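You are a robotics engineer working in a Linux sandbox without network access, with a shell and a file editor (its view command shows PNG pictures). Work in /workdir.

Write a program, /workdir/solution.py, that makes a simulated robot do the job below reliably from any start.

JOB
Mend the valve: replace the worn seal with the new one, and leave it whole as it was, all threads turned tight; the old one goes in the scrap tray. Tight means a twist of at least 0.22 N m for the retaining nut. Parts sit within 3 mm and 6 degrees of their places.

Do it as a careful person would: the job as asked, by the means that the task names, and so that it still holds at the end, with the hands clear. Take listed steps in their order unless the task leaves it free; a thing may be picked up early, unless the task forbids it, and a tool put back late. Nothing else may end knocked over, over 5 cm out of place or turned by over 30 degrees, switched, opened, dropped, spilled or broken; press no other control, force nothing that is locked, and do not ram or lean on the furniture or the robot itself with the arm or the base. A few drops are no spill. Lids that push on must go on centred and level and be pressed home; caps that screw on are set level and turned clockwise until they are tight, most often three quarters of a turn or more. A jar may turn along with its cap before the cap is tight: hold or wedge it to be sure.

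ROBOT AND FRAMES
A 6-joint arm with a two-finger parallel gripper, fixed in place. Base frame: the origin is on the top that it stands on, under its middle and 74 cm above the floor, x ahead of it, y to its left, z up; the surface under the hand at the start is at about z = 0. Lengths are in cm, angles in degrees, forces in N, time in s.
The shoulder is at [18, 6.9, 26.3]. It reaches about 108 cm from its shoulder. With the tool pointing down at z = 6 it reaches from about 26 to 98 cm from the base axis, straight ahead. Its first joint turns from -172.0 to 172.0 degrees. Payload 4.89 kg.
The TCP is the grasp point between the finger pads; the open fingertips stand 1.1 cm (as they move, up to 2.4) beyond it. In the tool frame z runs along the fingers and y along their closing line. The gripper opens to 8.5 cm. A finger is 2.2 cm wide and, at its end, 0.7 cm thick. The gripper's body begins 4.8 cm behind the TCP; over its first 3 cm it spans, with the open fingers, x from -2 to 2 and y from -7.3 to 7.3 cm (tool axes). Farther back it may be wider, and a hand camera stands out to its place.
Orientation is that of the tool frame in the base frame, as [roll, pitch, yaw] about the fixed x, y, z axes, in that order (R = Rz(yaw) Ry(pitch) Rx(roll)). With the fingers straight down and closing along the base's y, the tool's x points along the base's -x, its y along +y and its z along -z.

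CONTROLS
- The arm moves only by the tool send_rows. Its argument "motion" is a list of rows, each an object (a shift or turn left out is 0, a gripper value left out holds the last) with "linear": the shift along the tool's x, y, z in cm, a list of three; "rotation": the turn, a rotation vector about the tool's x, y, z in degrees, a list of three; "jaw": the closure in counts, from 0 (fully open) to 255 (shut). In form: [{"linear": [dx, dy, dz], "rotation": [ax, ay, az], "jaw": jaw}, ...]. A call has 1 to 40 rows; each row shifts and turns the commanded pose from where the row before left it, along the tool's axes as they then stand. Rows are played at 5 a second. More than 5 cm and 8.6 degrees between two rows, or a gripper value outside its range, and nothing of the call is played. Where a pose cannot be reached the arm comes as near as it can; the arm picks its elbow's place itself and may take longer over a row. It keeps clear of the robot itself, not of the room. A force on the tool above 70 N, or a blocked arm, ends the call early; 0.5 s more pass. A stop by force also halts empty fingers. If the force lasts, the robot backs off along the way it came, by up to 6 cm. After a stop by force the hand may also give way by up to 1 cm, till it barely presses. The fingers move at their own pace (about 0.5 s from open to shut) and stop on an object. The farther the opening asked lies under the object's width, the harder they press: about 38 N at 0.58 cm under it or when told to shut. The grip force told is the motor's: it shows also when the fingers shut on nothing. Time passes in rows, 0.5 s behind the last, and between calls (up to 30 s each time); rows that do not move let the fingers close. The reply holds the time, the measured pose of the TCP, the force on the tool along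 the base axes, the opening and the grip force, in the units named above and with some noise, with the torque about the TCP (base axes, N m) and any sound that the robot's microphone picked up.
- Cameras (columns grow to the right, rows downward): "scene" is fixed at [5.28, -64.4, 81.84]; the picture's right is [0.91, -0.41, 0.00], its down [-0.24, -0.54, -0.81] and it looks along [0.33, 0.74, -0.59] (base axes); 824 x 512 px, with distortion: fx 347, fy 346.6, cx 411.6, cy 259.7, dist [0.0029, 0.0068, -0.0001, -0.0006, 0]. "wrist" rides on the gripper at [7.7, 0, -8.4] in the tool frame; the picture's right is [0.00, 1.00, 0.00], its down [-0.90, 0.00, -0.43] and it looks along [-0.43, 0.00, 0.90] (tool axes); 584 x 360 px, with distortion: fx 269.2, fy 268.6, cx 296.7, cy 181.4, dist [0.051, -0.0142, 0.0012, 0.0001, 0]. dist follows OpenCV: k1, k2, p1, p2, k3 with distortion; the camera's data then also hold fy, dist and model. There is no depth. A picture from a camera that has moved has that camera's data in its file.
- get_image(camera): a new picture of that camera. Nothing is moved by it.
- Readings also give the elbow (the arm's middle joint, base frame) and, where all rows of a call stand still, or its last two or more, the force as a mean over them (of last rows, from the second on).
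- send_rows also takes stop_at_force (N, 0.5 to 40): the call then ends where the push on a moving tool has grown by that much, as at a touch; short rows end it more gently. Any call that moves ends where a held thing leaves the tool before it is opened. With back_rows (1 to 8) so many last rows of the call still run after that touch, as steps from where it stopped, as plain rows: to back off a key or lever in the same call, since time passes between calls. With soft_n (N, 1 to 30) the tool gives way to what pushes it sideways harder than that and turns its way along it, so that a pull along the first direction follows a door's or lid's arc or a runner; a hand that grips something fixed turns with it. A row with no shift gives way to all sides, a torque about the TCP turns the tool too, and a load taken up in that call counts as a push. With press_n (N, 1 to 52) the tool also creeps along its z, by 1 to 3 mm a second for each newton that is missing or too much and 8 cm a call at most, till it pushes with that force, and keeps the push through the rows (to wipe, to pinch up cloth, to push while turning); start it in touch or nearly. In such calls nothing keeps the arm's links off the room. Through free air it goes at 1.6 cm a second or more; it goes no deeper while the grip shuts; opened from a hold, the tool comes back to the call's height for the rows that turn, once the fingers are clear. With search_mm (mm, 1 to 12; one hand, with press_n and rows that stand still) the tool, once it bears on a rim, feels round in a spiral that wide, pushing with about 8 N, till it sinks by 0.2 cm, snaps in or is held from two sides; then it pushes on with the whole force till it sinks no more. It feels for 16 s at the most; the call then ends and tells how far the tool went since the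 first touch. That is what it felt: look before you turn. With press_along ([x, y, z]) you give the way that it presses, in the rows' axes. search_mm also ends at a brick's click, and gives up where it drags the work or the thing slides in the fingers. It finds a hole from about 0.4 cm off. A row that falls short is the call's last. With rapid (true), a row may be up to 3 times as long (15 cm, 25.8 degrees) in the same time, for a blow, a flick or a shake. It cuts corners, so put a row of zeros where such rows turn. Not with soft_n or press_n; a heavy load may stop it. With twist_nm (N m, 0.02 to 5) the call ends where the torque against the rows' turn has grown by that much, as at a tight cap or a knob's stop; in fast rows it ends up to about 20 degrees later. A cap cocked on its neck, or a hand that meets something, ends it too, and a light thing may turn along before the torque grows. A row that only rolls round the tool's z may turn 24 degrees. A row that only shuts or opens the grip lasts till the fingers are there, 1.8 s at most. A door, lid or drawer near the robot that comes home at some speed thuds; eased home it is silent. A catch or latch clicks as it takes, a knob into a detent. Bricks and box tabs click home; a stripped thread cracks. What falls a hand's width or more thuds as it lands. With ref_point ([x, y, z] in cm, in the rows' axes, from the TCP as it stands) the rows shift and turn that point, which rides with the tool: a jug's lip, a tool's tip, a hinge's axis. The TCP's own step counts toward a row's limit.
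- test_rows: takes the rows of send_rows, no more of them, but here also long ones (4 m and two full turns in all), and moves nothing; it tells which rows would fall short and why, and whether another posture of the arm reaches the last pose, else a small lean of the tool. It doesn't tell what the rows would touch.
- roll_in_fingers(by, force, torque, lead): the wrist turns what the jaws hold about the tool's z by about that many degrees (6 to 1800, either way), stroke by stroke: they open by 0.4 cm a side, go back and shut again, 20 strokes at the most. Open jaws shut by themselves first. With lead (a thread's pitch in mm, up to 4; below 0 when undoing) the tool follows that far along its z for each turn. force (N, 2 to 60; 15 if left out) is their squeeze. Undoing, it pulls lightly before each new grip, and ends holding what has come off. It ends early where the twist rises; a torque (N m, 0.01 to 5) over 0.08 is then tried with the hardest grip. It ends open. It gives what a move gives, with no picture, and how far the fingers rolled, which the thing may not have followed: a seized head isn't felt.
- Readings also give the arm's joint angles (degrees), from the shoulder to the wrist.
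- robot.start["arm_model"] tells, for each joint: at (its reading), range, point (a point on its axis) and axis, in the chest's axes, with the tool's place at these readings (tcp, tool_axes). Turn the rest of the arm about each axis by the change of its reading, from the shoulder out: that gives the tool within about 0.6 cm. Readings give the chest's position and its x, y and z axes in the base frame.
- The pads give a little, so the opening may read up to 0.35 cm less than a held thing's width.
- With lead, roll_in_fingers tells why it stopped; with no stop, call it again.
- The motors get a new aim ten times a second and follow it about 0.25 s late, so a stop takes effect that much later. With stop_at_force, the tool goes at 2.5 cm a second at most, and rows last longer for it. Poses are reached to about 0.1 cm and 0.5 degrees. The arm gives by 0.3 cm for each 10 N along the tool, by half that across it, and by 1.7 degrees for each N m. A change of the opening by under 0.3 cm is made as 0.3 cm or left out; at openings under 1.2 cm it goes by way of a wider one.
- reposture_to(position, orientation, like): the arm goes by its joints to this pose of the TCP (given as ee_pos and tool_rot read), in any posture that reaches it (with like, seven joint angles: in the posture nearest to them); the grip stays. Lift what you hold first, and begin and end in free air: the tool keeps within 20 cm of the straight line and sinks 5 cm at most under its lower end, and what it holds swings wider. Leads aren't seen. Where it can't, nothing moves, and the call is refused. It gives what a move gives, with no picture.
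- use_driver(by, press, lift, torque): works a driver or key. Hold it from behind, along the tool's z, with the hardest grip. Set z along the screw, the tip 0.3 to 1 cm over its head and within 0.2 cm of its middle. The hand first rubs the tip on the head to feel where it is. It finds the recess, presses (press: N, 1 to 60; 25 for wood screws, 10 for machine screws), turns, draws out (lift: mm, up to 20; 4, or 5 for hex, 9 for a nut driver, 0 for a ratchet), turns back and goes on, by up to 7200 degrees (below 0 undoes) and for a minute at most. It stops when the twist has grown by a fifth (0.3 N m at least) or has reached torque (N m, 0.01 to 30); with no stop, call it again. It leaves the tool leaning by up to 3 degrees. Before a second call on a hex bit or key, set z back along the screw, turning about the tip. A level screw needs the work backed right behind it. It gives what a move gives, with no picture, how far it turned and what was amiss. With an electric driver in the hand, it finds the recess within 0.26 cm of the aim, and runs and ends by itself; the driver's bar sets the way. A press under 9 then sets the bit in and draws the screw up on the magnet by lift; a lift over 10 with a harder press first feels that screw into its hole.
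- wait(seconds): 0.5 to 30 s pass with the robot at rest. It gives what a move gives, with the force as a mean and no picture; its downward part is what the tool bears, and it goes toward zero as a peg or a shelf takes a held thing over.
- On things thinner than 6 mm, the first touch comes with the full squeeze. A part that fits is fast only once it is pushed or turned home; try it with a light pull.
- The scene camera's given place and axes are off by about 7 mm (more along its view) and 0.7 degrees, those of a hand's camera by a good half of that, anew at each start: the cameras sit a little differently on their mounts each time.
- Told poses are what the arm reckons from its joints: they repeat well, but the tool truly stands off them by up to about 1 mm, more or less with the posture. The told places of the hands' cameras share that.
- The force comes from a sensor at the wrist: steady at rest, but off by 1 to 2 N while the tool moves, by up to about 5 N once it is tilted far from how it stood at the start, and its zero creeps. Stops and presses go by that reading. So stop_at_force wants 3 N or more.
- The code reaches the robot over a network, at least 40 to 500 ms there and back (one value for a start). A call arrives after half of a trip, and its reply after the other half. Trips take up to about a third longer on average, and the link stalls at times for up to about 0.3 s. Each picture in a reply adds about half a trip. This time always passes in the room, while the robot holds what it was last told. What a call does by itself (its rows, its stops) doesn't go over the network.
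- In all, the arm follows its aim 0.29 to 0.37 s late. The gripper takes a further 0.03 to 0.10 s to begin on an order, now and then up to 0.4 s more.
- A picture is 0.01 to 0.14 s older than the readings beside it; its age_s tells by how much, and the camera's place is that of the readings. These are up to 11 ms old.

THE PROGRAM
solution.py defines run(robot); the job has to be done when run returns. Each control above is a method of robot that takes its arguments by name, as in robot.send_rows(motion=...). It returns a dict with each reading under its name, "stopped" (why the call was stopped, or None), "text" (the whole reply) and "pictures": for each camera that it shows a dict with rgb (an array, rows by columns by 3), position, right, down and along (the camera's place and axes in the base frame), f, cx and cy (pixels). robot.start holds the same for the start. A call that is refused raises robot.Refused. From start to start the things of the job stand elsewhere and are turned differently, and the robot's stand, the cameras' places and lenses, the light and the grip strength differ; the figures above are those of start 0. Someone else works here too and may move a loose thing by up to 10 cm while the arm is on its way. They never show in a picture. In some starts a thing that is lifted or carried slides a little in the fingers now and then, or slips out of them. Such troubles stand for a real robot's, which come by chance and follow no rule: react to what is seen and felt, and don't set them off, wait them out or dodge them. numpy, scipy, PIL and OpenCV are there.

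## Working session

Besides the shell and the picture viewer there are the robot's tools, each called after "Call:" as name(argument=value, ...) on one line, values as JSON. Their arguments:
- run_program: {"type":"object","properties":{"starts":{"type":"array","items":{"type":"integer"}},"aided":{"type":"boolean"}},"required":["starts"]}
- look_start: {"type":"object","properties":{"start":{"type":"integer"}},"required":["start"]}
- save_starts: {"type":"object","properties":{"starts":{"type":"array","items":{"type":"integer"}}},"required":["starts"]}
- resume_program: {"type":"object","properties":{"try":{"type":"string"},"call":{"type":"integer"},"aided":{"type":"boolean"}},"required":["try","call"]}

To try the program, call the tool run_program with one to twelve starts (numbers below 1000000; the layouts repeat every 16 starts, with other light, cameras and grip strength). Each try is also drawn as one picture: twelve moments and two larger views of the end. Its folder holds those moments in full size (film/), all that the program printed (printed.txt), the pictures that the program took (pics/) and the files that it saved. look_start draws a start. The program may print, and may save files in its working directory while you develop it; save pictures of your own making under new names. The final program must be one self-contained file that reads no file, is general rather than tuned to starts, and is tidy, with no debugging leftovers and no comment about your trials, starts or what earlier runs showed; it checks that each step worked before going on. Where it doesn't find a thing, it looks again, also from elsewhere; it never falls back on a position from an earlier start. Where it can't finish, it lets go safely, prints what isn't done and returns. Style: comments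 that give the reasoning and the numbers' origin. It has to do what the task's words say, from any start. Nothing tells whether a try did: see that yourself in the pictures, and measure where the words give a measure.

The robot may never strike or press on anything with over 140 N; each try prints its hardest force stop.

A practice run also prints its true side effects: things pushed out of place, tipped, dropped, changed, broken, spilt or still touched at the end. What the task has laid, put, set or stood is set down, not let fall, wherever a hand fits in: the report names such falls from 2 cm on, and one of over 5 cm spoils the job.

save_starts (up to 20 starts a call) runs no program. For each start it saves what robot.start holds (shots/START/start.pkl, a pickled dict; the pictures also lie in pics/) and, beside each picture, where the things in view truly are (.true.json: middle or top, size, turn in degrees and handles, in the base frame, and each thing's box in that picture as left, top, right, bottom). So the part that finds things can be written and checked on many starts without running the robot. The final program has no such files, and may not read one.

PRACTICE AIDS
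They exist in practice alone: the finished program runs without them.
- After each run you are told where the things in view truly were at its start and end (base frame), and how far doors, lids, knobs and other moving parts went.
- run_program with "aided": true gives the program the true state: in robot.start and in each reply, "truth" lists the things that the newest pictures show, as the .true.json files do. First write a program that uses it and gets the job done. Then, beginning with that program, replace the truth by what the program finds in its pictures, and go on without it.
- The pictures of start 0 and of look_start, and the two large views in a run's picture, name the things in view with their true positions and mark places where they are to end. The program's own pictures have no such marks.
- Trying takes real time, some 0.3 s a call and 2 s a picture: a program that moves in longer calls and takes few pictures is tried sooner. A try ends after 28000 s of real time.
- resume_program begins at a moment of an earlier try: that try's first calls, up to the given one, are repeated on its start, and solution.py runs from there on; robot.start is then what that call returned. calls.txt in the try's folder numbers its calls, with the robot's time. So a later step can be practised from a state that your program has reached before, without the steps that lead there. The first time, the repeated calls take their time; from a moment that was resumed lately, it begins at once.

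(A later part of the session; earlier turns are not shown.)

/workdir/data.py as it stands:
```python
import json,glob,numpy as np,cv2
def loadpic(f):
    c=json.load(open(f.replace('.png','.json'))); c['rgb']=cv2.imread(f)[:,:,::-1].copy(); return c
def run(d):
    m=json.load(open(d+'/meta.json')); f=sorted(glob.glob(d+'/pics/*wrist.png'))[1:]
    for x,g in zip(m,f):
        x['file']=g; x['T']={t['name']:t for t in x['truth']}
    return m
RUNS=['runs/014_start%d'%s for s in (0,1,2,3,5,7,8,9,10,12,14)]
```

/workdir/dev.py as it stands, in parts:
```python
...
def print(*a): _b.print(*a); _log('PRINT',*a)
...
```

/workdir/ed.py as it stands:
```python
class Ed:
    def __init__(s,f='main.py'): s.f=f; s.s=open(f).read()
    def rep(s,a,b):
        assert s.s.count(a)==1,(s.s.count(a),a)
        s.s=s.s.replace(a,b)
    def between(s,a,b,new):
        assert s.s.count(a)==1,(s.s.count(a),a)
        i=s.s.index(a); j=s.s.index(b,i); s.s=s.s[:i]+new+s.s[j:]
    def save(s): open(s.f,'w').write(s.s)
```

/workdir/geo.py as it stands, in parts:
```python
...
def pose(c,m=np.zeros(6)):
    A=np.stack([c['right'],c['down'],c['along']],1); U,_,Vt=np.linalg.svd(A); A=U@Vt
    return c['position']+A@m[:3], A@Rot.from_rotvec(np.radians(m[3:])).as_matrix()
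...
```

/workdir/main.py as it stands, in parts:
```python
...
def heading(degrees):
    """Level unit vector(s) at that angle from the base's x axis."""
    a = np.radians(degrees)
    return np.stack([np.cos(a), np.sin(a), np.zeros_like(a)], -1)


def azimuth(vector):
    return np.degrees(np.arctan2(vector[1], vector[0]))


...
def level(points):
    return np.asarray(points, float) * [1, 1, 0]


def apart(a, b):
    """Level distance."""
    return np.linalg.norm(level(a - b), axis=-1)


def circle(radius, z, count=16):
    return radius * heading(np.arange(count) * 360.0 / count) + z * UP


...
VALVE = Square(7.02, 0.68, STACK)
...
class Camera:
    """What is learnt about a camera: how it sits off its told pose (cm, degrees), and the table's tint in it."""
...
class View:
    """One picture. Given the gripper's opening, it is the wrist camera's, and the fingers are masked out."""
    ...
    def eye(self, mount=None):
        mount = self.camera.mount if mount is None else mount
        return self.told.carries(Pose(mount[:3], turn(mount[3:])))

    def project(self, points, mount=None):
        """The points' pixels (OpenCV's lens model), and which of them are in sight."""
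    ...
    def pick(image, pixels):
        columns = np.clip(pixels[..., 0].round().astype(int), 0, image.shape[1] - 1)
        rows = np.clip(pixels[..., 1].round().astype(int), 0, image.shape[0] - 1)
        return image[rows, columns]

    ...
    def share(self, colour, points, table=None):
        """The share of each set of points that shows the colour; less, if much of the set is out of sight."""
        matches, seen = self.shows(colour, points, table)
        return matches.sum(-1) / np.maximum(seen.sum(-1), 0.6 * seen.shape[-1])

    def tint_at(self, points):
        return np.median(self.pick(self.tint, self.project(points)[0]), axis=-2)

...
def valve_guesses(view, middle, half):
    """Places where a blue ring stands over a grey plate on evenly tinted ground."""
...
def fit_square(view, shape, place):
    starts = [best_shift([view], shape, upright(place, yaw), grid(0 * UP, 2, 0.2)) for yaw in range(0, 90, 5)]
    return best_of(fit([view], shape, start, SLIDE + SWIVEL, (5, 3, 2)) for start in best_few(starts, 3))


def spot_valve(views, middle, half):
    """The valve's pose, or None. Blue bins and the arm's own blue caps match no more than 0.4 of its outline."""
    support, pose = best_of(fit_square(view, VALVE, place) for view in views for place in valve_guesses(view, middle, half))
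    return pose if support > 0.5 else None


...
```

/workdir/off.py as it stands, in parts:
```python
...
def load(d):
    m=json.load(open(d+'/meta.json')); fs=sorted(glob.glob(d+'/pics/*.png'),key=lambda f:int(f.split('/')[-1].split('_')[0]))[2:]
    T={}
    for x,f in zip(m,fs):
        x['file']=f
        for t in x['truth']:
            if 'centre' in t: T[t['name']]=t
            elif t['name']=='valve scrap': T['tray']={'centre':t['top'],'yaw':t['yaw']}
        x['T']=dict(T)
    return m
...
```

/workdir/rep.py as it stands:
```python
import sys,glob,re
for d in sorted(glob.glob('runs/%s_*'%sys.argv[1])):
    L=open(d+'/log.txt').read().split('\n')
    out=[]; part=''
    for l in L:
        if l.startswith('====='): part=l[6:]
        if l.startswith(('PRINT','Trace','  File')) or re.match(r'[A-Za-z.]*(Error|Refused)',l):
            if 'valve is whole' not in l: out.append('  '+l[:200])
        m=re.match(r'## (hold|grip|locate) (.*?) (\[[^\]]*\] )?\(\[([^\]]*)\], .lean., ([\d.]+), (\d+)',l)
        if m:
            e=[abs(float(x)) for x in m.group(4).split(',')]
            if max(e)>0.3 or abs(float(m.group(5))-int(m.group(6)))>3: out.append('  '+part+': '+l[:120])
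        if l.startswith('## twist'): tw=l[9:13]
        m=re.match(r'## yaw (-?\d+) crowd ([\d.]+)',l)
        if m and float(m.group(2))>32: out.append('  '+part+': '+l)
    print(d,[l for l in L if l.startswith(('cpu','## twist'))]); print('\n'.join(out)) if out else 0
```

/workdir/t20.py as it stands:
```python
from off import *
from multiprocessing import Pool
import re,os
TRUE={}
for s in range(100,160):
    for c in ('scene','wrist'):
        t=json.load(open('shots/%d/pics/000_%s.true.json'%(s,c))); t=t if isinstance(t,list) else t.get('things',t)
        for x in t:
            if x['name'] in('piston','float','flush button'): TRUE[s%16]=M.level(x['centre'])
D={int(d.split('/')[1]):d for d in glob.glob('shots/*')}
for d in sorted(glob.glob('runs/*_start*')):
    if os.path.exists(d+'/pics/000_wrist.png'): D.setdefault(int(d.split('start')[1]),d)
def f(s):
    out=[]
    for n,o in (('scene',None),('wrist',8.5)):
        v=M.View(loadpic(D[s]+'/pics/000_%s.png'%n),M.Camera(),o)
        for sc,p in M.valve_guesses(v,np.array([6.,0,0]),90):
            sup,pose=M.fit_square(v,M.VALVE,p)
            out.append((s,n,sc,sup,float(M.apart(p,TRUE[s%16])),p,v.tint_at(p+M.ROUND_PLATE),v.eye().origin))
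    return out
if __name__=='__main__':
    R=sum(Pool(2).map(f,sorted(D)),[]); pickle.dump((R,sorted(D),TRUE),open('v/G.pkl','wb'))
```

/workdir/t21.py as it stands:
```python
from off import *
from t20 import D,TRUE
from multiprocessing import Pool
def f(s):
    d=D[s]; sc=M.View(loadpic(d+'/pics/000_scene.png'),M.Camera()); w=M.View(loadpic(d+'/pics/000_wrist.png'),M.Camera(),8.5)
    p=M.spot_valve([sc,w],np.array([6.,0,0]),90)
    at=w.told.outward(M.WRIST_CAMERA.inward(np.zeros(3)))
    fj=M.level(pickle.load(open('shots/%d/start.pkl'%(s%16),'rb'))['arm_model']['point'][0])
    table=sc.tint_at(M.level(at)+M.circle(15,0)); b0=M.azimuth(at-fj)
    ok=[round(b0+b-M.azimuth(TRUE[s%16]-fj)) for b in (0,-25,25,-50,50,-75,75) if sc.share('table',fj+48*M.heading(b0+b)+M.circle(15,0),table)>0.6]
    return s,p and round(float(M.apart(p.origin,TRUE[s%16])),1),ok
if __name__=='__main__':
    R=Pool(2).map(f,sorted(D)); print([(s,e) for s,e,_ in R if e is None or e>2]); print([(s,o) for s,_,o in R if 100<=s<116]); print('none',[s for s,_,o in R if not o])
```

```bash
cd /workdir && python3 rep.py 033; cut -c1-150 runs/033_start75/log.txt; for s in 77 88; do grep -B7 -A0 "held thing le" runs/033_start$s/log.txt | grep -v " test " | cut -c1-200; done; grep -v " test " runs/033_start134/log.txt | awk '/===== worn/{f=1} /===== new seal/{f=0} f' | cut -c1-170
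```

```text
runs/033_start102 ['## twist 0.62', 'cpu 12.148184376']
runs/033_start118 ['## twist 0.5599999999999999', 'cpu 11.102483739']
  retaining nut put_on: ## grip retaining nut ([-8.24, -1.56, -0.07], 'lean', 0.0, 0)
  PRINT retaining nut: the fingers did not close on it; trying again
runs/033_start134 ['## twist 0.7', 'cpu 10.440408385000001']
  worn seal scrap: ## hold worn seal ([0.01, 0.03, 0.38], 'lean', 0.0, 0)
  worn seal scrap: ## hold worn seal ([-0.03, 0.05, 0.39], 'lean', 0.0, 1)
runs/033_start74 ['## twist 0.56', 'cpu 13.847435520000001']
runs/033_start75 ['cpu 6.122151267']
  PRINT Stopped: the valve is nowhere to be seen. Not done: find the valve; take off the flush button; take off the retaining nut; take off the float; take off the piston; lay the worn seal in the scrap
runs/033_start76 ['## twist 0.48', 'cpu 13.254349147000001']
runs/033_start77 ['cpu 90.134720494']
  PRINT flush button: it slipped out of the fingers; trying again
  PRINT piston: it slipped out of the fingers; trying again
  PRINT Stopped: the piston is nowhere to be seen. Not done: put on the piston; put on the float; put on the retaining nut; tighten the retaining nut; put on the flush button.
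runs/033_start78 ['## twist 0.49', 'cpu 11.979172067']
  worn seal scrap: ## hold worn seal ([-0.05, -0.0, 0.31], 'lean', 0.0, 0)
runs/033_start79 ['## twist 0.47', 'cpu 11.339058675']
  worn seal scrap: ## hold worn seal ([-0.12, 0.0, 0.32], 'lean', 0.0, 0)
runs/033_start88 ['cpu 47.067596446']
  PRINT retaining nut: it slipped out of the fingers; trying again
  PRINT Stopped: the retaining nut is nowhere to be seen. Not done: take off the retaining nut; take off the float; take off the piston; lay the worn seal in the scrap tray; put on the new seal; put on 
runs/033_start89 ['## twist 0.63', 'cpu 12.975367644']
  worn seal scrap: ## hold worn seal ([-0.04, -0.07, 0.36], 'lean', 0.0, 2)
  worn seal scrap: ## hold worn seal ([0.03, -0.02, 0.32], 'lean', 1.0, 3)
runs/033_start90 ['## twist 0.5599999999999999', 'cpu 11.711610878']
1 survey/jaws 1.4 [39.09, -30.91, 43.61] F [0.1, -0.0, -0.0] Tz 0.0 w 8.51   
3 find_valve/look_from 6.4 [49.58, 6.12, 46.04] F [-0.0, 0.6, 0.2] Tz 0.0 w 8.51   
4 look ['look_from', 'look']
6 overviews/look_from 10.3 [49.59, 6.13, 46.04] F [0.1, -0.2, -0.3] Tz -0.02 w 8.51   
7 look ['look_from', 'look']
8 look ['overviews', 'scene_view']
10 find_valve/look_from 16.2 [49.54, 6.03, 46.04] F [-0.2, -0.2, 0.1] Tz -0.01 w 8.51   
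11 look ['look_from', 'look']
13 overviews/look_from 20.0 [49.63, 6.08, 46.06] F [-0.1, -0.4, 0.4] Tz -0.02 w 8.51   
14 look ['look_from', 'look']
15 look ['overviews', 'scene_view']
17 find_valve/look_from 27.1 [49.66, 6.13, 45.99] F [0.1, -0.1, -0.1] Tz 0.0 w 8.51   
18 look ['look_from', 'look']
PRINT Stopped: the valve is nowhere to be seen. Not done: find the valve; take off the flush button; take off the retaining nut; take off the float; t
19 clear_hand/jaws 28.8 [49.66, 6.13, 45.99] F [0.1, -0.1, -0.1] Tz 0.0 w 8.51   
20 clear_hand/shift 30.2 [49.66, 6.13, 45.99] F [0.1, -0.1, -0.1] Tz -0.01 w 8.51   
21 withdraw/shift 31.6 [49.66, 6.13, 45.99] F [0.1, -0.1, -0.1] Tz 0.0 w 8.51   
cpu 6.122151267
## grip flush button ([-0.11, -0.01, 0.05], 'lean', 0.0, 0)
34 grip/jaws 62.3 [54.94, -8.23, 21.74] F [-0.9, 0.1, 0.7] Tz 0.0 w 4.35   
35 take_from_stem/shift 64.6 [54.93, -8.24, 23.9] F [-0.2, 0.4, -0.5] Tz -0.03 w 4.35 ([0.1, 0.0, -1.7], 0) ['heard: pop'] 
36 look ['take_from_stem', 'look']
## hold flush button ([-0.13, -0.02, 0.05], 'lean', 0.0, 0)
## park [10.0, -16.0, 0.0]
## yaw 15 crowd 12.3
39 carry/travel 69.6 [64.96, -24.23, 13.53] F [-1.0, 0.0, 0.3] Tz 0.0 w 0.0 ([24.6, -8.0, -11.5], 47) ['heard: thud'] stopped in row 15: the held thing left the tool; t
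--
186 take_standing/travel 574.8 [61.35, -37.19, 10.38] F [0.5, 0.9, -0.3] Tz -0.04 w 8.47   
187 look ['take_standing', 'look']
188 take_standing/jaws 577.0 [61.35, -37.18, 10.39] F [0.3, 0.9, -0.2] Tz -0.08 w 7.41   
189 take_standing/go 581.1 [62.79, -34.46, 3.4] F [-0.1, 1.3, -0.2] Tz -0.13 w 7.41   
## grip piston ([-0.04, 0.0, 0.0], 'lean', 0.0, 0)
190 grip/jaws 582.9 [62.79, -34.49, 3.44] F [0.0, 1.5, 2.0] Tz -0.1 w 5.37   
## yaw 75 crowd 16.7
193 put_on/travel 585.3 [62.85, -34.48, 19.59] F [-0.2, 0.8, -0.4] Tz -0.14 w 0.0 ([-1.2, -22.4, -83.2], 44) ['heard: thud'] stopped in row 7: the held thing left the tool; th
52 unscrew_nut/roll 218.9 [60.08, 16.78, 18.88] F [0.2, -0.6, 0.6] Tz -0.01 w 6.83  ['fingers rolled: -720.0'] 
53 unscrew_nut/roll 280.1 [60.07, 16.83, 19.77] F [0.1, 0.1, 0.0] Tz -0.01 w 4.64  ['fingers rolled: -720.0'] it has come off its thread and is still held
54 take_from_stem/shift 283.0 [60.1, 16.85, 23.53] F [0.1, 0.0, 0.6] Tz -0.02 w 4.64 ([-0.1, -0.1, -1.4], 1)  
55 look ['take_from_stem', 'look']
## hold retaining nut ([0.09, 0.04, 0.27], 'lean', 1.0, 1)
## park [-16.0, -12.0, 0.0]
## yaw 55 crowd 7.7
58 carry/travel 287.5 [49.43, 7.84, 27.97] F [0.3, -0.2, 0.2] Tz -0.01 w 0.0 ([-1.7, -7.8, -25.6], 103) ['heard: thud'] stopped in row 12: the held thing left the tool; t
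===== worn seal scrap
## yaw -45 crowd 25.0
98 take_from_stem/travel 385.2 [18.11, 37.89, 11.17] F [0.5, 0.4, 1.4] Tz -0.02 w 6.84   
99 take_from_stem/jaws 386.7 [18.11, 37.89, 11.16] F [0.6, 0.4, 1.5] Tz 0.02 w 5.64   
100 take_from_stem/go 390.1 [22.8, 39.95, 7.99] F [0.1, 0.2, 0.9] Tz -0.03 w 5.64   
## grip worn seal ([0.02, -0.02, 0.0], 'lean', 0.0, 0)
101 grip/jaws 391.7 [22.79, 39.93, 8.01] F [0.4, 0.1, 1.6] Tz -0.01 w 3.56   
102 take_from_stem/shift 400.1 [22.81, 39.95, 23.77] F [0.2, 0.6, 0.5] Tz -0.07 w 2.24 ([0.7, 0.2, -2.6], 0)  
103 look ['take_from_stem', 'look']
## hold worn seal ([0.01, 0.03, 0.38], 'lean', 0.0, 0)
## yaw -75 crowd 24.1
106 carry/travel 405.4 [48.78, 53.65, 12.48] F [-0.3, -0.4, 1.1] Tz 0.07 w 2.24 ([0.7, -0.4, -2.6], 1)  
## carry
107 look ['hover', 'look']
## hold worn seal ([-0.03, 0.05, 0.39], 'lean', 0.0, 1)
108 scrap/set_down 409.4 [48.81, 53.95, 5.92] F [-0.8, -0.6, 1.7] Tz 0.13 w 2.2 ([0.7, -0.4, -2.6], 0)  
109 set_down/shift 412.2 [48.85, 53.96, 3.81] F [-0.4, 0.0, 2.5] Tz 0.04 w 2.2 ([0.6, -0.4, -2.6], 0)  stopped in row 11: the force on the tool changed b
110 set_down/jaws 413.8 [48.85, 53.96, 3.81] F [-0.2, -0.1, 1.7] Tz 0.03 w 5.04 ([0.6, -0.4, -2.6], 0)  
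111 set_down/shift 416.0 [48.82, 53.93, 11.79] F [-0.5, -0.3, 1.2] Tz 0.03 w 5.04   
113 look_at/look_from 422.2 [51.71, 48.06, 29.92] F [-0.3, -0.2, -0.3] Tz -0.02 w 5.04   
114 look ['look_from', 'look']
```

```bash
cd /workdir && cat > t22.py <<'E'
from off import *
d='runs/033_start75/pics/'
fs=sorted(glob.glob(d+'*.png')); ims=[]
t=np.array([55,6.8,0])
for n in fs:
    v=M.View(loadpic(n),M.Camera(),8.5 if 'wrist' in n else None)
    g=M.valve_guesses(v,np.array([6.,0,0]),90)
    table=v.tint_at(t+M.ROUND_PLATE)
    print(n[-14:],[(np.round(p[:2],0).tolist(),round(M.fit_square(v,M.VALVE,p)[0],2)) for p in g],' true: blue',v.share('blue',t+M.circle(2.6,14.2,12)).round(2),'grey',v.share('grey',t+M.circle(6,0.7),table).round(2),'table',v.share('table',t+M.ROUND_PLATE,table).round(2),table.round(2),round(M.fit_square(v,M.VALVE,t)[0],2))
    if 'wrist' in n: ims.append(cv2.imread(n))
cv2.imwrite('tmp.png',np.hstack(ims[:2]))
E
python3 t22.py
```

```text
/000_scene.png [([55.0, 7.0], np.float64(0.78))]  true: blue 0.33 grey 1.0 table 0.92 [ 0.13 -0.21] 0.78
/000_wrist.png [([54.0, 6.0], np.float64(0.78))]  true: blue 0.5 grey 1.0 table 0.88 [ 0.11 -0.2 ] 0.78
/005_wrist.png [([55.0, 7.0], np.float64(0.75))]  true: blue 0.0 grey 1.0 table 1.0 [ 0.11 -0.18] 0.75
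/008_wrist.png [([55.0, 7.0], np.float64(0.75))]  true: blue 0.0 grey 1.0 table 1.0 [ 0.1  -0.17] 0.75
/009_scene.png [([55.0, 7.0], np.float64(0.79)), ([10.0, 19.0], np.float64(0.18))]  true: blue 0.25 grey 1.0 table 0.92 [ 0.13 -0.2 ] 0.79
/013_wrist.png []  true: blue 0.0 grey 1.0 table 1.0 [ 0.1  -0.17] 0.76
/016_wrist.png [([8.0, 33.0], np.float64(0.14)), ([88.0, 50.0], np.float64(0.32))]  true: blue 0.0 grey 1.0 table 1.0 [ 0.1  -0.19] 0.75
/017_scene.png [([55.0, 7.0], np.float64(0.79)), ([10.0, 19.0], np.float64(0.19)), ([55.0, 0.0], np.float64(0.38))]  true: blue 0.25 grey 1.0 table 0.92 [ 0.13 -0.2 ] 0.79
/021_wrist.png []  true: blue 0.0 grey 1.0 table 1.0 [ 0.1  -0.18] 0.78
```

View /workdir/tmp.png

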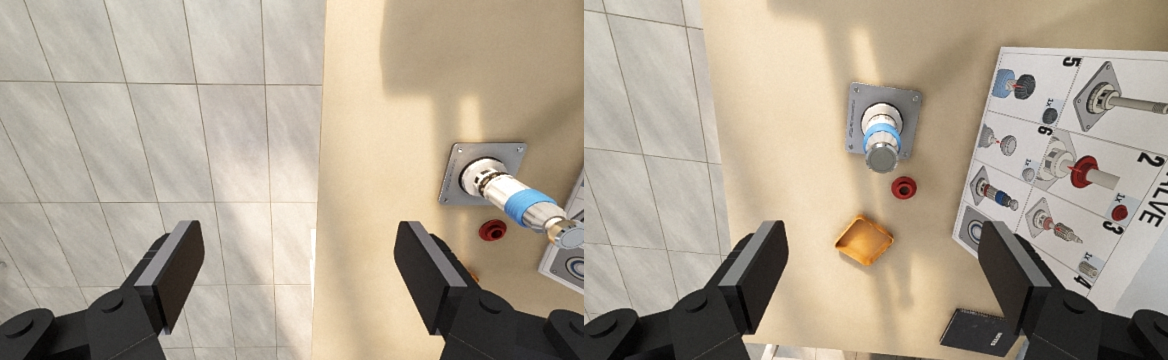

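```bash
cd /workdir && cat > t23.py <<'E'
from off import *
from t20 import D,TRUE
from multiprocessing import Pool
def f(s):
    d=D[s]; out=[]
    files=[d+'/pics/000_wrist.png']
    if 'runs' in d: files+=sorted(glob.glob(d+'/pics/*wrist.png'))[1:4]
    for n in files:
        v=M.View(loadpic(n),M.Camera(),8.5); t=TRUE[s%16]
        sup,p=M.fit_square(v,M.VALVE,t)
        if sup<0.55: continue
        t=p.origin; table=v.tint_at(t+M.ROUND_PLATE); a=M.azimuth(v.eye().origin-t)
        pts=np.vstack([t+2.9*M.heading(a+np.arange(-70,71,10.))+z*M.UP for z in (12.6,13.6,14.6)])
        px,seen=v.project(pts)
        if seen.mean()<0.8 or M.apart(v.eye().origin,t)<9: continue
        tt=(v.pick(v.tint,px)-table)[seen]; rgb=v.pick(loadpic(n)['rgb'],px)[seen]
        out.append((s,n[-13:-10],np.median(tt,0),np.percentile(tt[:,1]-tt[:,0],25),np.median(rgb,0),table))
    return out
if __name__=='__main__':
    R=sum(Pool(2).map(f,sorted(D)),[]); print(len(R))
    R.sort(key=lambda r:r[2][1]-r[2][0])
    for r in R[:22]+R[len(R)//2:len(R)//2+2]: print(r[0],r[1],np.round(r[2],2),round(r[2][1]-r[2][0],2),round(r[3],2),r[4],np.round(r[5],2))
E
OMP_NUM_THREADS=1 OPENBLAS_NUM_THREADS=1 timeout 570 python3 t23.py
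```

```text
207
75 008 [-0.26  0.31] 0.56 0.46 [125. 156. 197.] [ 0.1  -0.17]
75 013 [-0.31  0.3 ] 0.6 0.53 [158. 208. 239.] [ 0.1  -0.17]
76 000 [-0.3   0.31] 0.61 0.48 [107. 160. 193.] [ 0.07 -0.15]
75 005 [-0.33  0.31] 0.64 0.55 [150. 200. 227.] [ 0.1  -0.18]
76 005 [-0.32  0.31] 0.64 0.52 [108. 159. 198.] [ 0.07 -0.15]
103 000 [-0.25  0.39] 0.65 0.53 [ 86. 117. 138.] [ 0.06 -0.2 ]
73 000 [-0.26  0.39] 0.65 0.52 [62. 78. 94.] [ 0.09 -0.24]
7 000 [-0.28  0.37] 0.65 0.55 [ 88. 121. 153.] [ 0.06 -0.17]
78 005 [-0.27  0.38] 0.65 0.5 [ 84. 107. 136.] [ 0.06 -0.2 ]
23 000 [-0.29  0.39] 0.68 0.57 [ 81. 114. 151.] [ 0.05 -0.2 ]
19 004 [-0.3   0.39] 0.69 0.54 [ 74.  98. 127.] [ 0.03 -0.16]
29 004 [-0.29  0.4 ] 0.69 0.52 [ 84. 115. 150.] [ 0.05 -0.18]
30 000 [-0.3  0.4] 0.7 0.59 [ 70.  94. 119.] [ 0.07 -0.22]
67 004 [-0.29  0.41] 0.71 0.59 [ 69. 101. 130.] [ 0.07 -0.24]
112 000 [-0.29  0.42] 0.71 0.56 [55. 71. 94.] [ 0.09 -0.23]
17 000 [-0.29  0.41] 0.71 0.54 [ 72.  97. 136.] [ 0.07 -0.18]
4 000 [-0.3   0.41] 0.71 0.63 [ 73. 104. 138.] [ 0.02 -0.19]
58 004 [-0.31  0.4 ] 0.71 0.62 [ 92. 124. 173.] [ 0.08 -0.16]
77 005 [-0.34  0.39] 0.73 0.61 [ 89. 123. 153.] [ 0.1  -0.24]
45 007 [-0.31  0.42] 0.73 0.59 [ 81. 107. 137.] [ 0.08 -0.21]
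35 004 [-0.31  0.42] 0.73 0.6 [ 73. 107. 143.] [ 0.05 -0.16]
143 000 [-0.33  0.4 ] 0.73 0.61 [ 68. 100. 139.] [ 0.07 -0.17]
3 000 [-0.43  0.46] 0.89 0.68 [ 51.  90. 135.] [-0.03 -0.1 ]
42 000 [-0.4   0.48] 0.89 0.74 [ 69. 106. 134.] [ 0.09 -0.27]
```

```bash
cd /workdir && cat > t24.py <<'E'
from off import *
from t20 import D,TRUE
from multiprocessing import Pool
SEALS={};TRAYS={}
for s in range(100,160):
    for c in ('scene','wrist'):
        t=json.load(open('shots/%d/pics/000_%s.true.json'%(s,c))); t=t if isinstance(t,list) else t.get('things',t)
        for x in t:
            if x['name']=='new seal': SEALS[s%16]=M.level(x['centre'])
            if x['name']=='valve scrap': TRAYS[s%16]=M.level(x['top'])
def f(s):
    d=D[s]; out=[]
    files=[d+'/pics/000_wrist.png']
    if 'runs' in d: files+=sorted(glob.glob(d+'/pics/*wrist.png'))[1:4]
    for n in files:
        v=M.View(loadpic(n),M.Camera(),8.5); t0=TRUE[s%16]
        sup,p=M.fit_square(v,M.VALVE,t0)
        if sup<0.55: continue
        t=p.origin; table=v.tint_at(t+M.ROUND_PLATE); a=M.azimuth(v.eye().origin-t)
        def med(pts):
            px,seen=v.project(pts)
            return np.median((v.pick(v.tint,px)-table)[seen],0) if seen.mean()>0.8 else np.full(2,np.nan)
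        fl=med(np.vstack([t+2.9*M.heading(a+np.arange(-50,51,10.))+z*M.UP for z in (13.0,13.6,14.2)])) if M.apart(v.eye().origin,t)>9 else np.full(2,np.nan)
        out.append((s,n,fl,med(t+6*M.heading(a+np.arange(-100,101,10.))+0.7*M.UP),med(SEALS[s%16]+t-t0+M.circle(2.2,0.5)),med(TRAYS[s%16]+t-t0+np.vstack([M.circle(2,0.4),M.circle(3.5,0.4)])),table))
    return out
if __name__=='__main__':
    R=sum(Pool(2).map(f,sorted(D)),[]); pickle.dump(R,open('v/C.pkl','wb')); print(len(R))
    im=np.full((700,1100,3),255,np.uint8); P=lambda q:(int(450+q[0]*500),int(420-q[1]*400))
    for k in np.arange(-8,13)/10:
        cv2.line(im,P((k,-0.7)),P((k,1)),(225,225,225)); cv2.line(im,P((-0.9,k)),P((1.3,k)),(225,225,225)); cv2.putText(im,'%.1f'%k,(P((k,0))[0]-12,690),0,0.35,(0,0,0)); cv2.putText(im,'%.1f'%k,(2,P((0,k))[1]+4),0,0.35,(0,0,0))
    for r in R:
        for q,c in zip(r[2:6],((255,80,0),(90,90,90),(0,0,220),(0,160,255))):
            if np.isfinite(q).all(): cv2.circle(im,P(q),2,c,-1)
    cv2.imwrite('tmp.png',im)
E
OMP_NUM_THREADS=1 OPENBLAS_NUM_THREADS=1 timeout 570 python3 t24.py
```

```text
299
```

View /workdir/tmp.png

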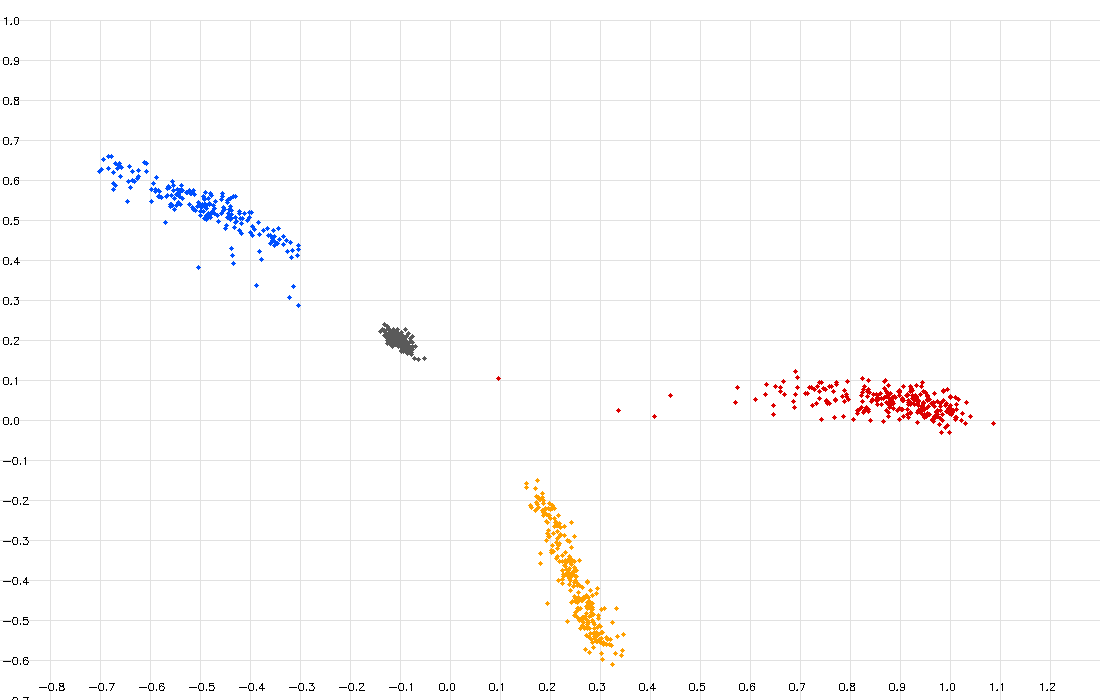

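```bash
cd /workdir && cp main.py main_v5.py && python3 - <<'E'
import json
for s in (100,106,113):
    t=json.load(open('/workdir/shots/%d/pics/000_scene.true.json'%s)); t=t if isinstance(t,list) else t.get('things',t)
    print([ (x['name'],{k:v for k,v in x.items() if k not in('name','box')}) for x in t if x['name'] not in('piston','float','flush button','retaining nut','worn seal','new seal')])
E
cat > e7.py <<'E'
from ed import Ed
e=Ed()
e.between('# `red` and `blue` are the logarithms',"    'orange':",'''# `red` and `blue` are the logarithms of R/G and B/G less those of the table, which takes out the camera's colour
# cast and all shading; `light` is the logarithm of the brightness over that of the surroundings. In (red, blue),
# grey things are near (-0.1, 0.2), the float (-0.6, 0.55), the new seal (0.9, 0.05) and the tray (0.3, -0.45).
# A sheen or strong light takes up to half off these three.
COLOURS = {
    'table': lambda red, blue, light: (np.hypot(red, blue) < 0.09) & (light > -0.7),
    'grey': lambda red, blue, light: (blue - 0.5 * red > 0.12) & (blue - red < 0.6) & (red < 0.1),
    'blue': lambda red, blue, light: (blue - red > 0.5) & (red < -0.2),
    'red': lambda red, blue, light: (red > 0.32) & (blue > -0.2),
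''')
e.rep('''            pose = view and spot_valve([view], pose.origin, 15)
            if pose:
                return pose, view
''','''            support, pose = fit_square(view, VALVE, pose.origin) if view else (0, None)
            if support > 0.5:
                return pose, view
''')
e.save()
E
python3 e7.py && OMP_NUM_THREADS=1 OPENBLAS_NUM_THREADS=1 timeout 570 python3 t21.py | head -1; grep -n "def crowding" -B12 -A12 main.py
```

```text
[('valve scrap', {'top': [75.2, -15.3, 0.4], 'size': [10.4, 10.4], 'yaw': -7.0}), ('leaflet', {'centre': [60.8, 27.2, 13.3], 'size': [42.0, 19.3, 26.5], 'yaw': 8.0, 'tilt': 0, 'foot_top_z': [0.0, 26.5]})]
[('valve scrap', {'top': [62.6, -51.2, 0.4], 'size': [10.4, 10.4], 'yaw': -67.0}), ('leaflet', {'centre': [56.0, -6.6, 13.3], 'size': [42.0, 19.3, 26.5], 'yaw': -53.0, 'tilt': 0, 'foot_top_z': [0.0, 26.5]})]
[('valve scrap', {'top': [85.0, 13.6, 0.4], 'size': [10.4, 10.4], 'yaw': -25.0})]
[(41, 2.1), (65, 2.2), (88, 2.5), (139, 2.9)]
820-        return place
821-
822-    def posts(self, without):
823-        """The known things as upright cylinders: places, radius, height."""
824-        posts = [([pose.origin], part.shape.radius, part.shape.height)
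825-                 for part, pose in self.loose.items() if part is not without]
826-        if without is not VALVE:
827-            posts += [([self.valve], 8.5, 0.8), ([self.valve], 4.4, 3.0), ([self.valve], 2.9, STACK.height)]
828-        if self.tray is not None:
829-            posts.append((self.tray.outward(TRAY.points), 0.5, 2.2))
830-        return posts
831-
832:    def crowding(self, middles, radii, without):
833-        """How far the balls cut into a 2 cm margin round the known things, and into space not seen to be empty."""
834-        cost = 0.0
835-        for places, radius, height in self.posts(without):
836-            beside, above = apart(middles[:, None], np.array(places)).min(1) - radius, middles[:, 2] - height
837-            gaps = np.hypot(beside.clip(0), above.clip(0)) + np.maximum(beside, above).clip(None, 0) - radii
838-            cost += ((2 - gaps).clip(0) ** 2 + 30 * (-gaps).clip(0)).sum()
839-        probes = middles[:, None] + (radii[:, None, None] + 1) * np.vstack([circle(1, 0, 8), circle(0.7, -0.7, 4)])
840-        probes[..., 2] = probes[..., 2].clip(0.3)
841-        return cost + 4 * (~self.empty(probes) & ~self.beyond_edge(probes)).mean(1).sum()
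842-
843-    def take_in(self, view, parts, half):
844-        """Looks for the parts round their last places. Returns those seen.
```

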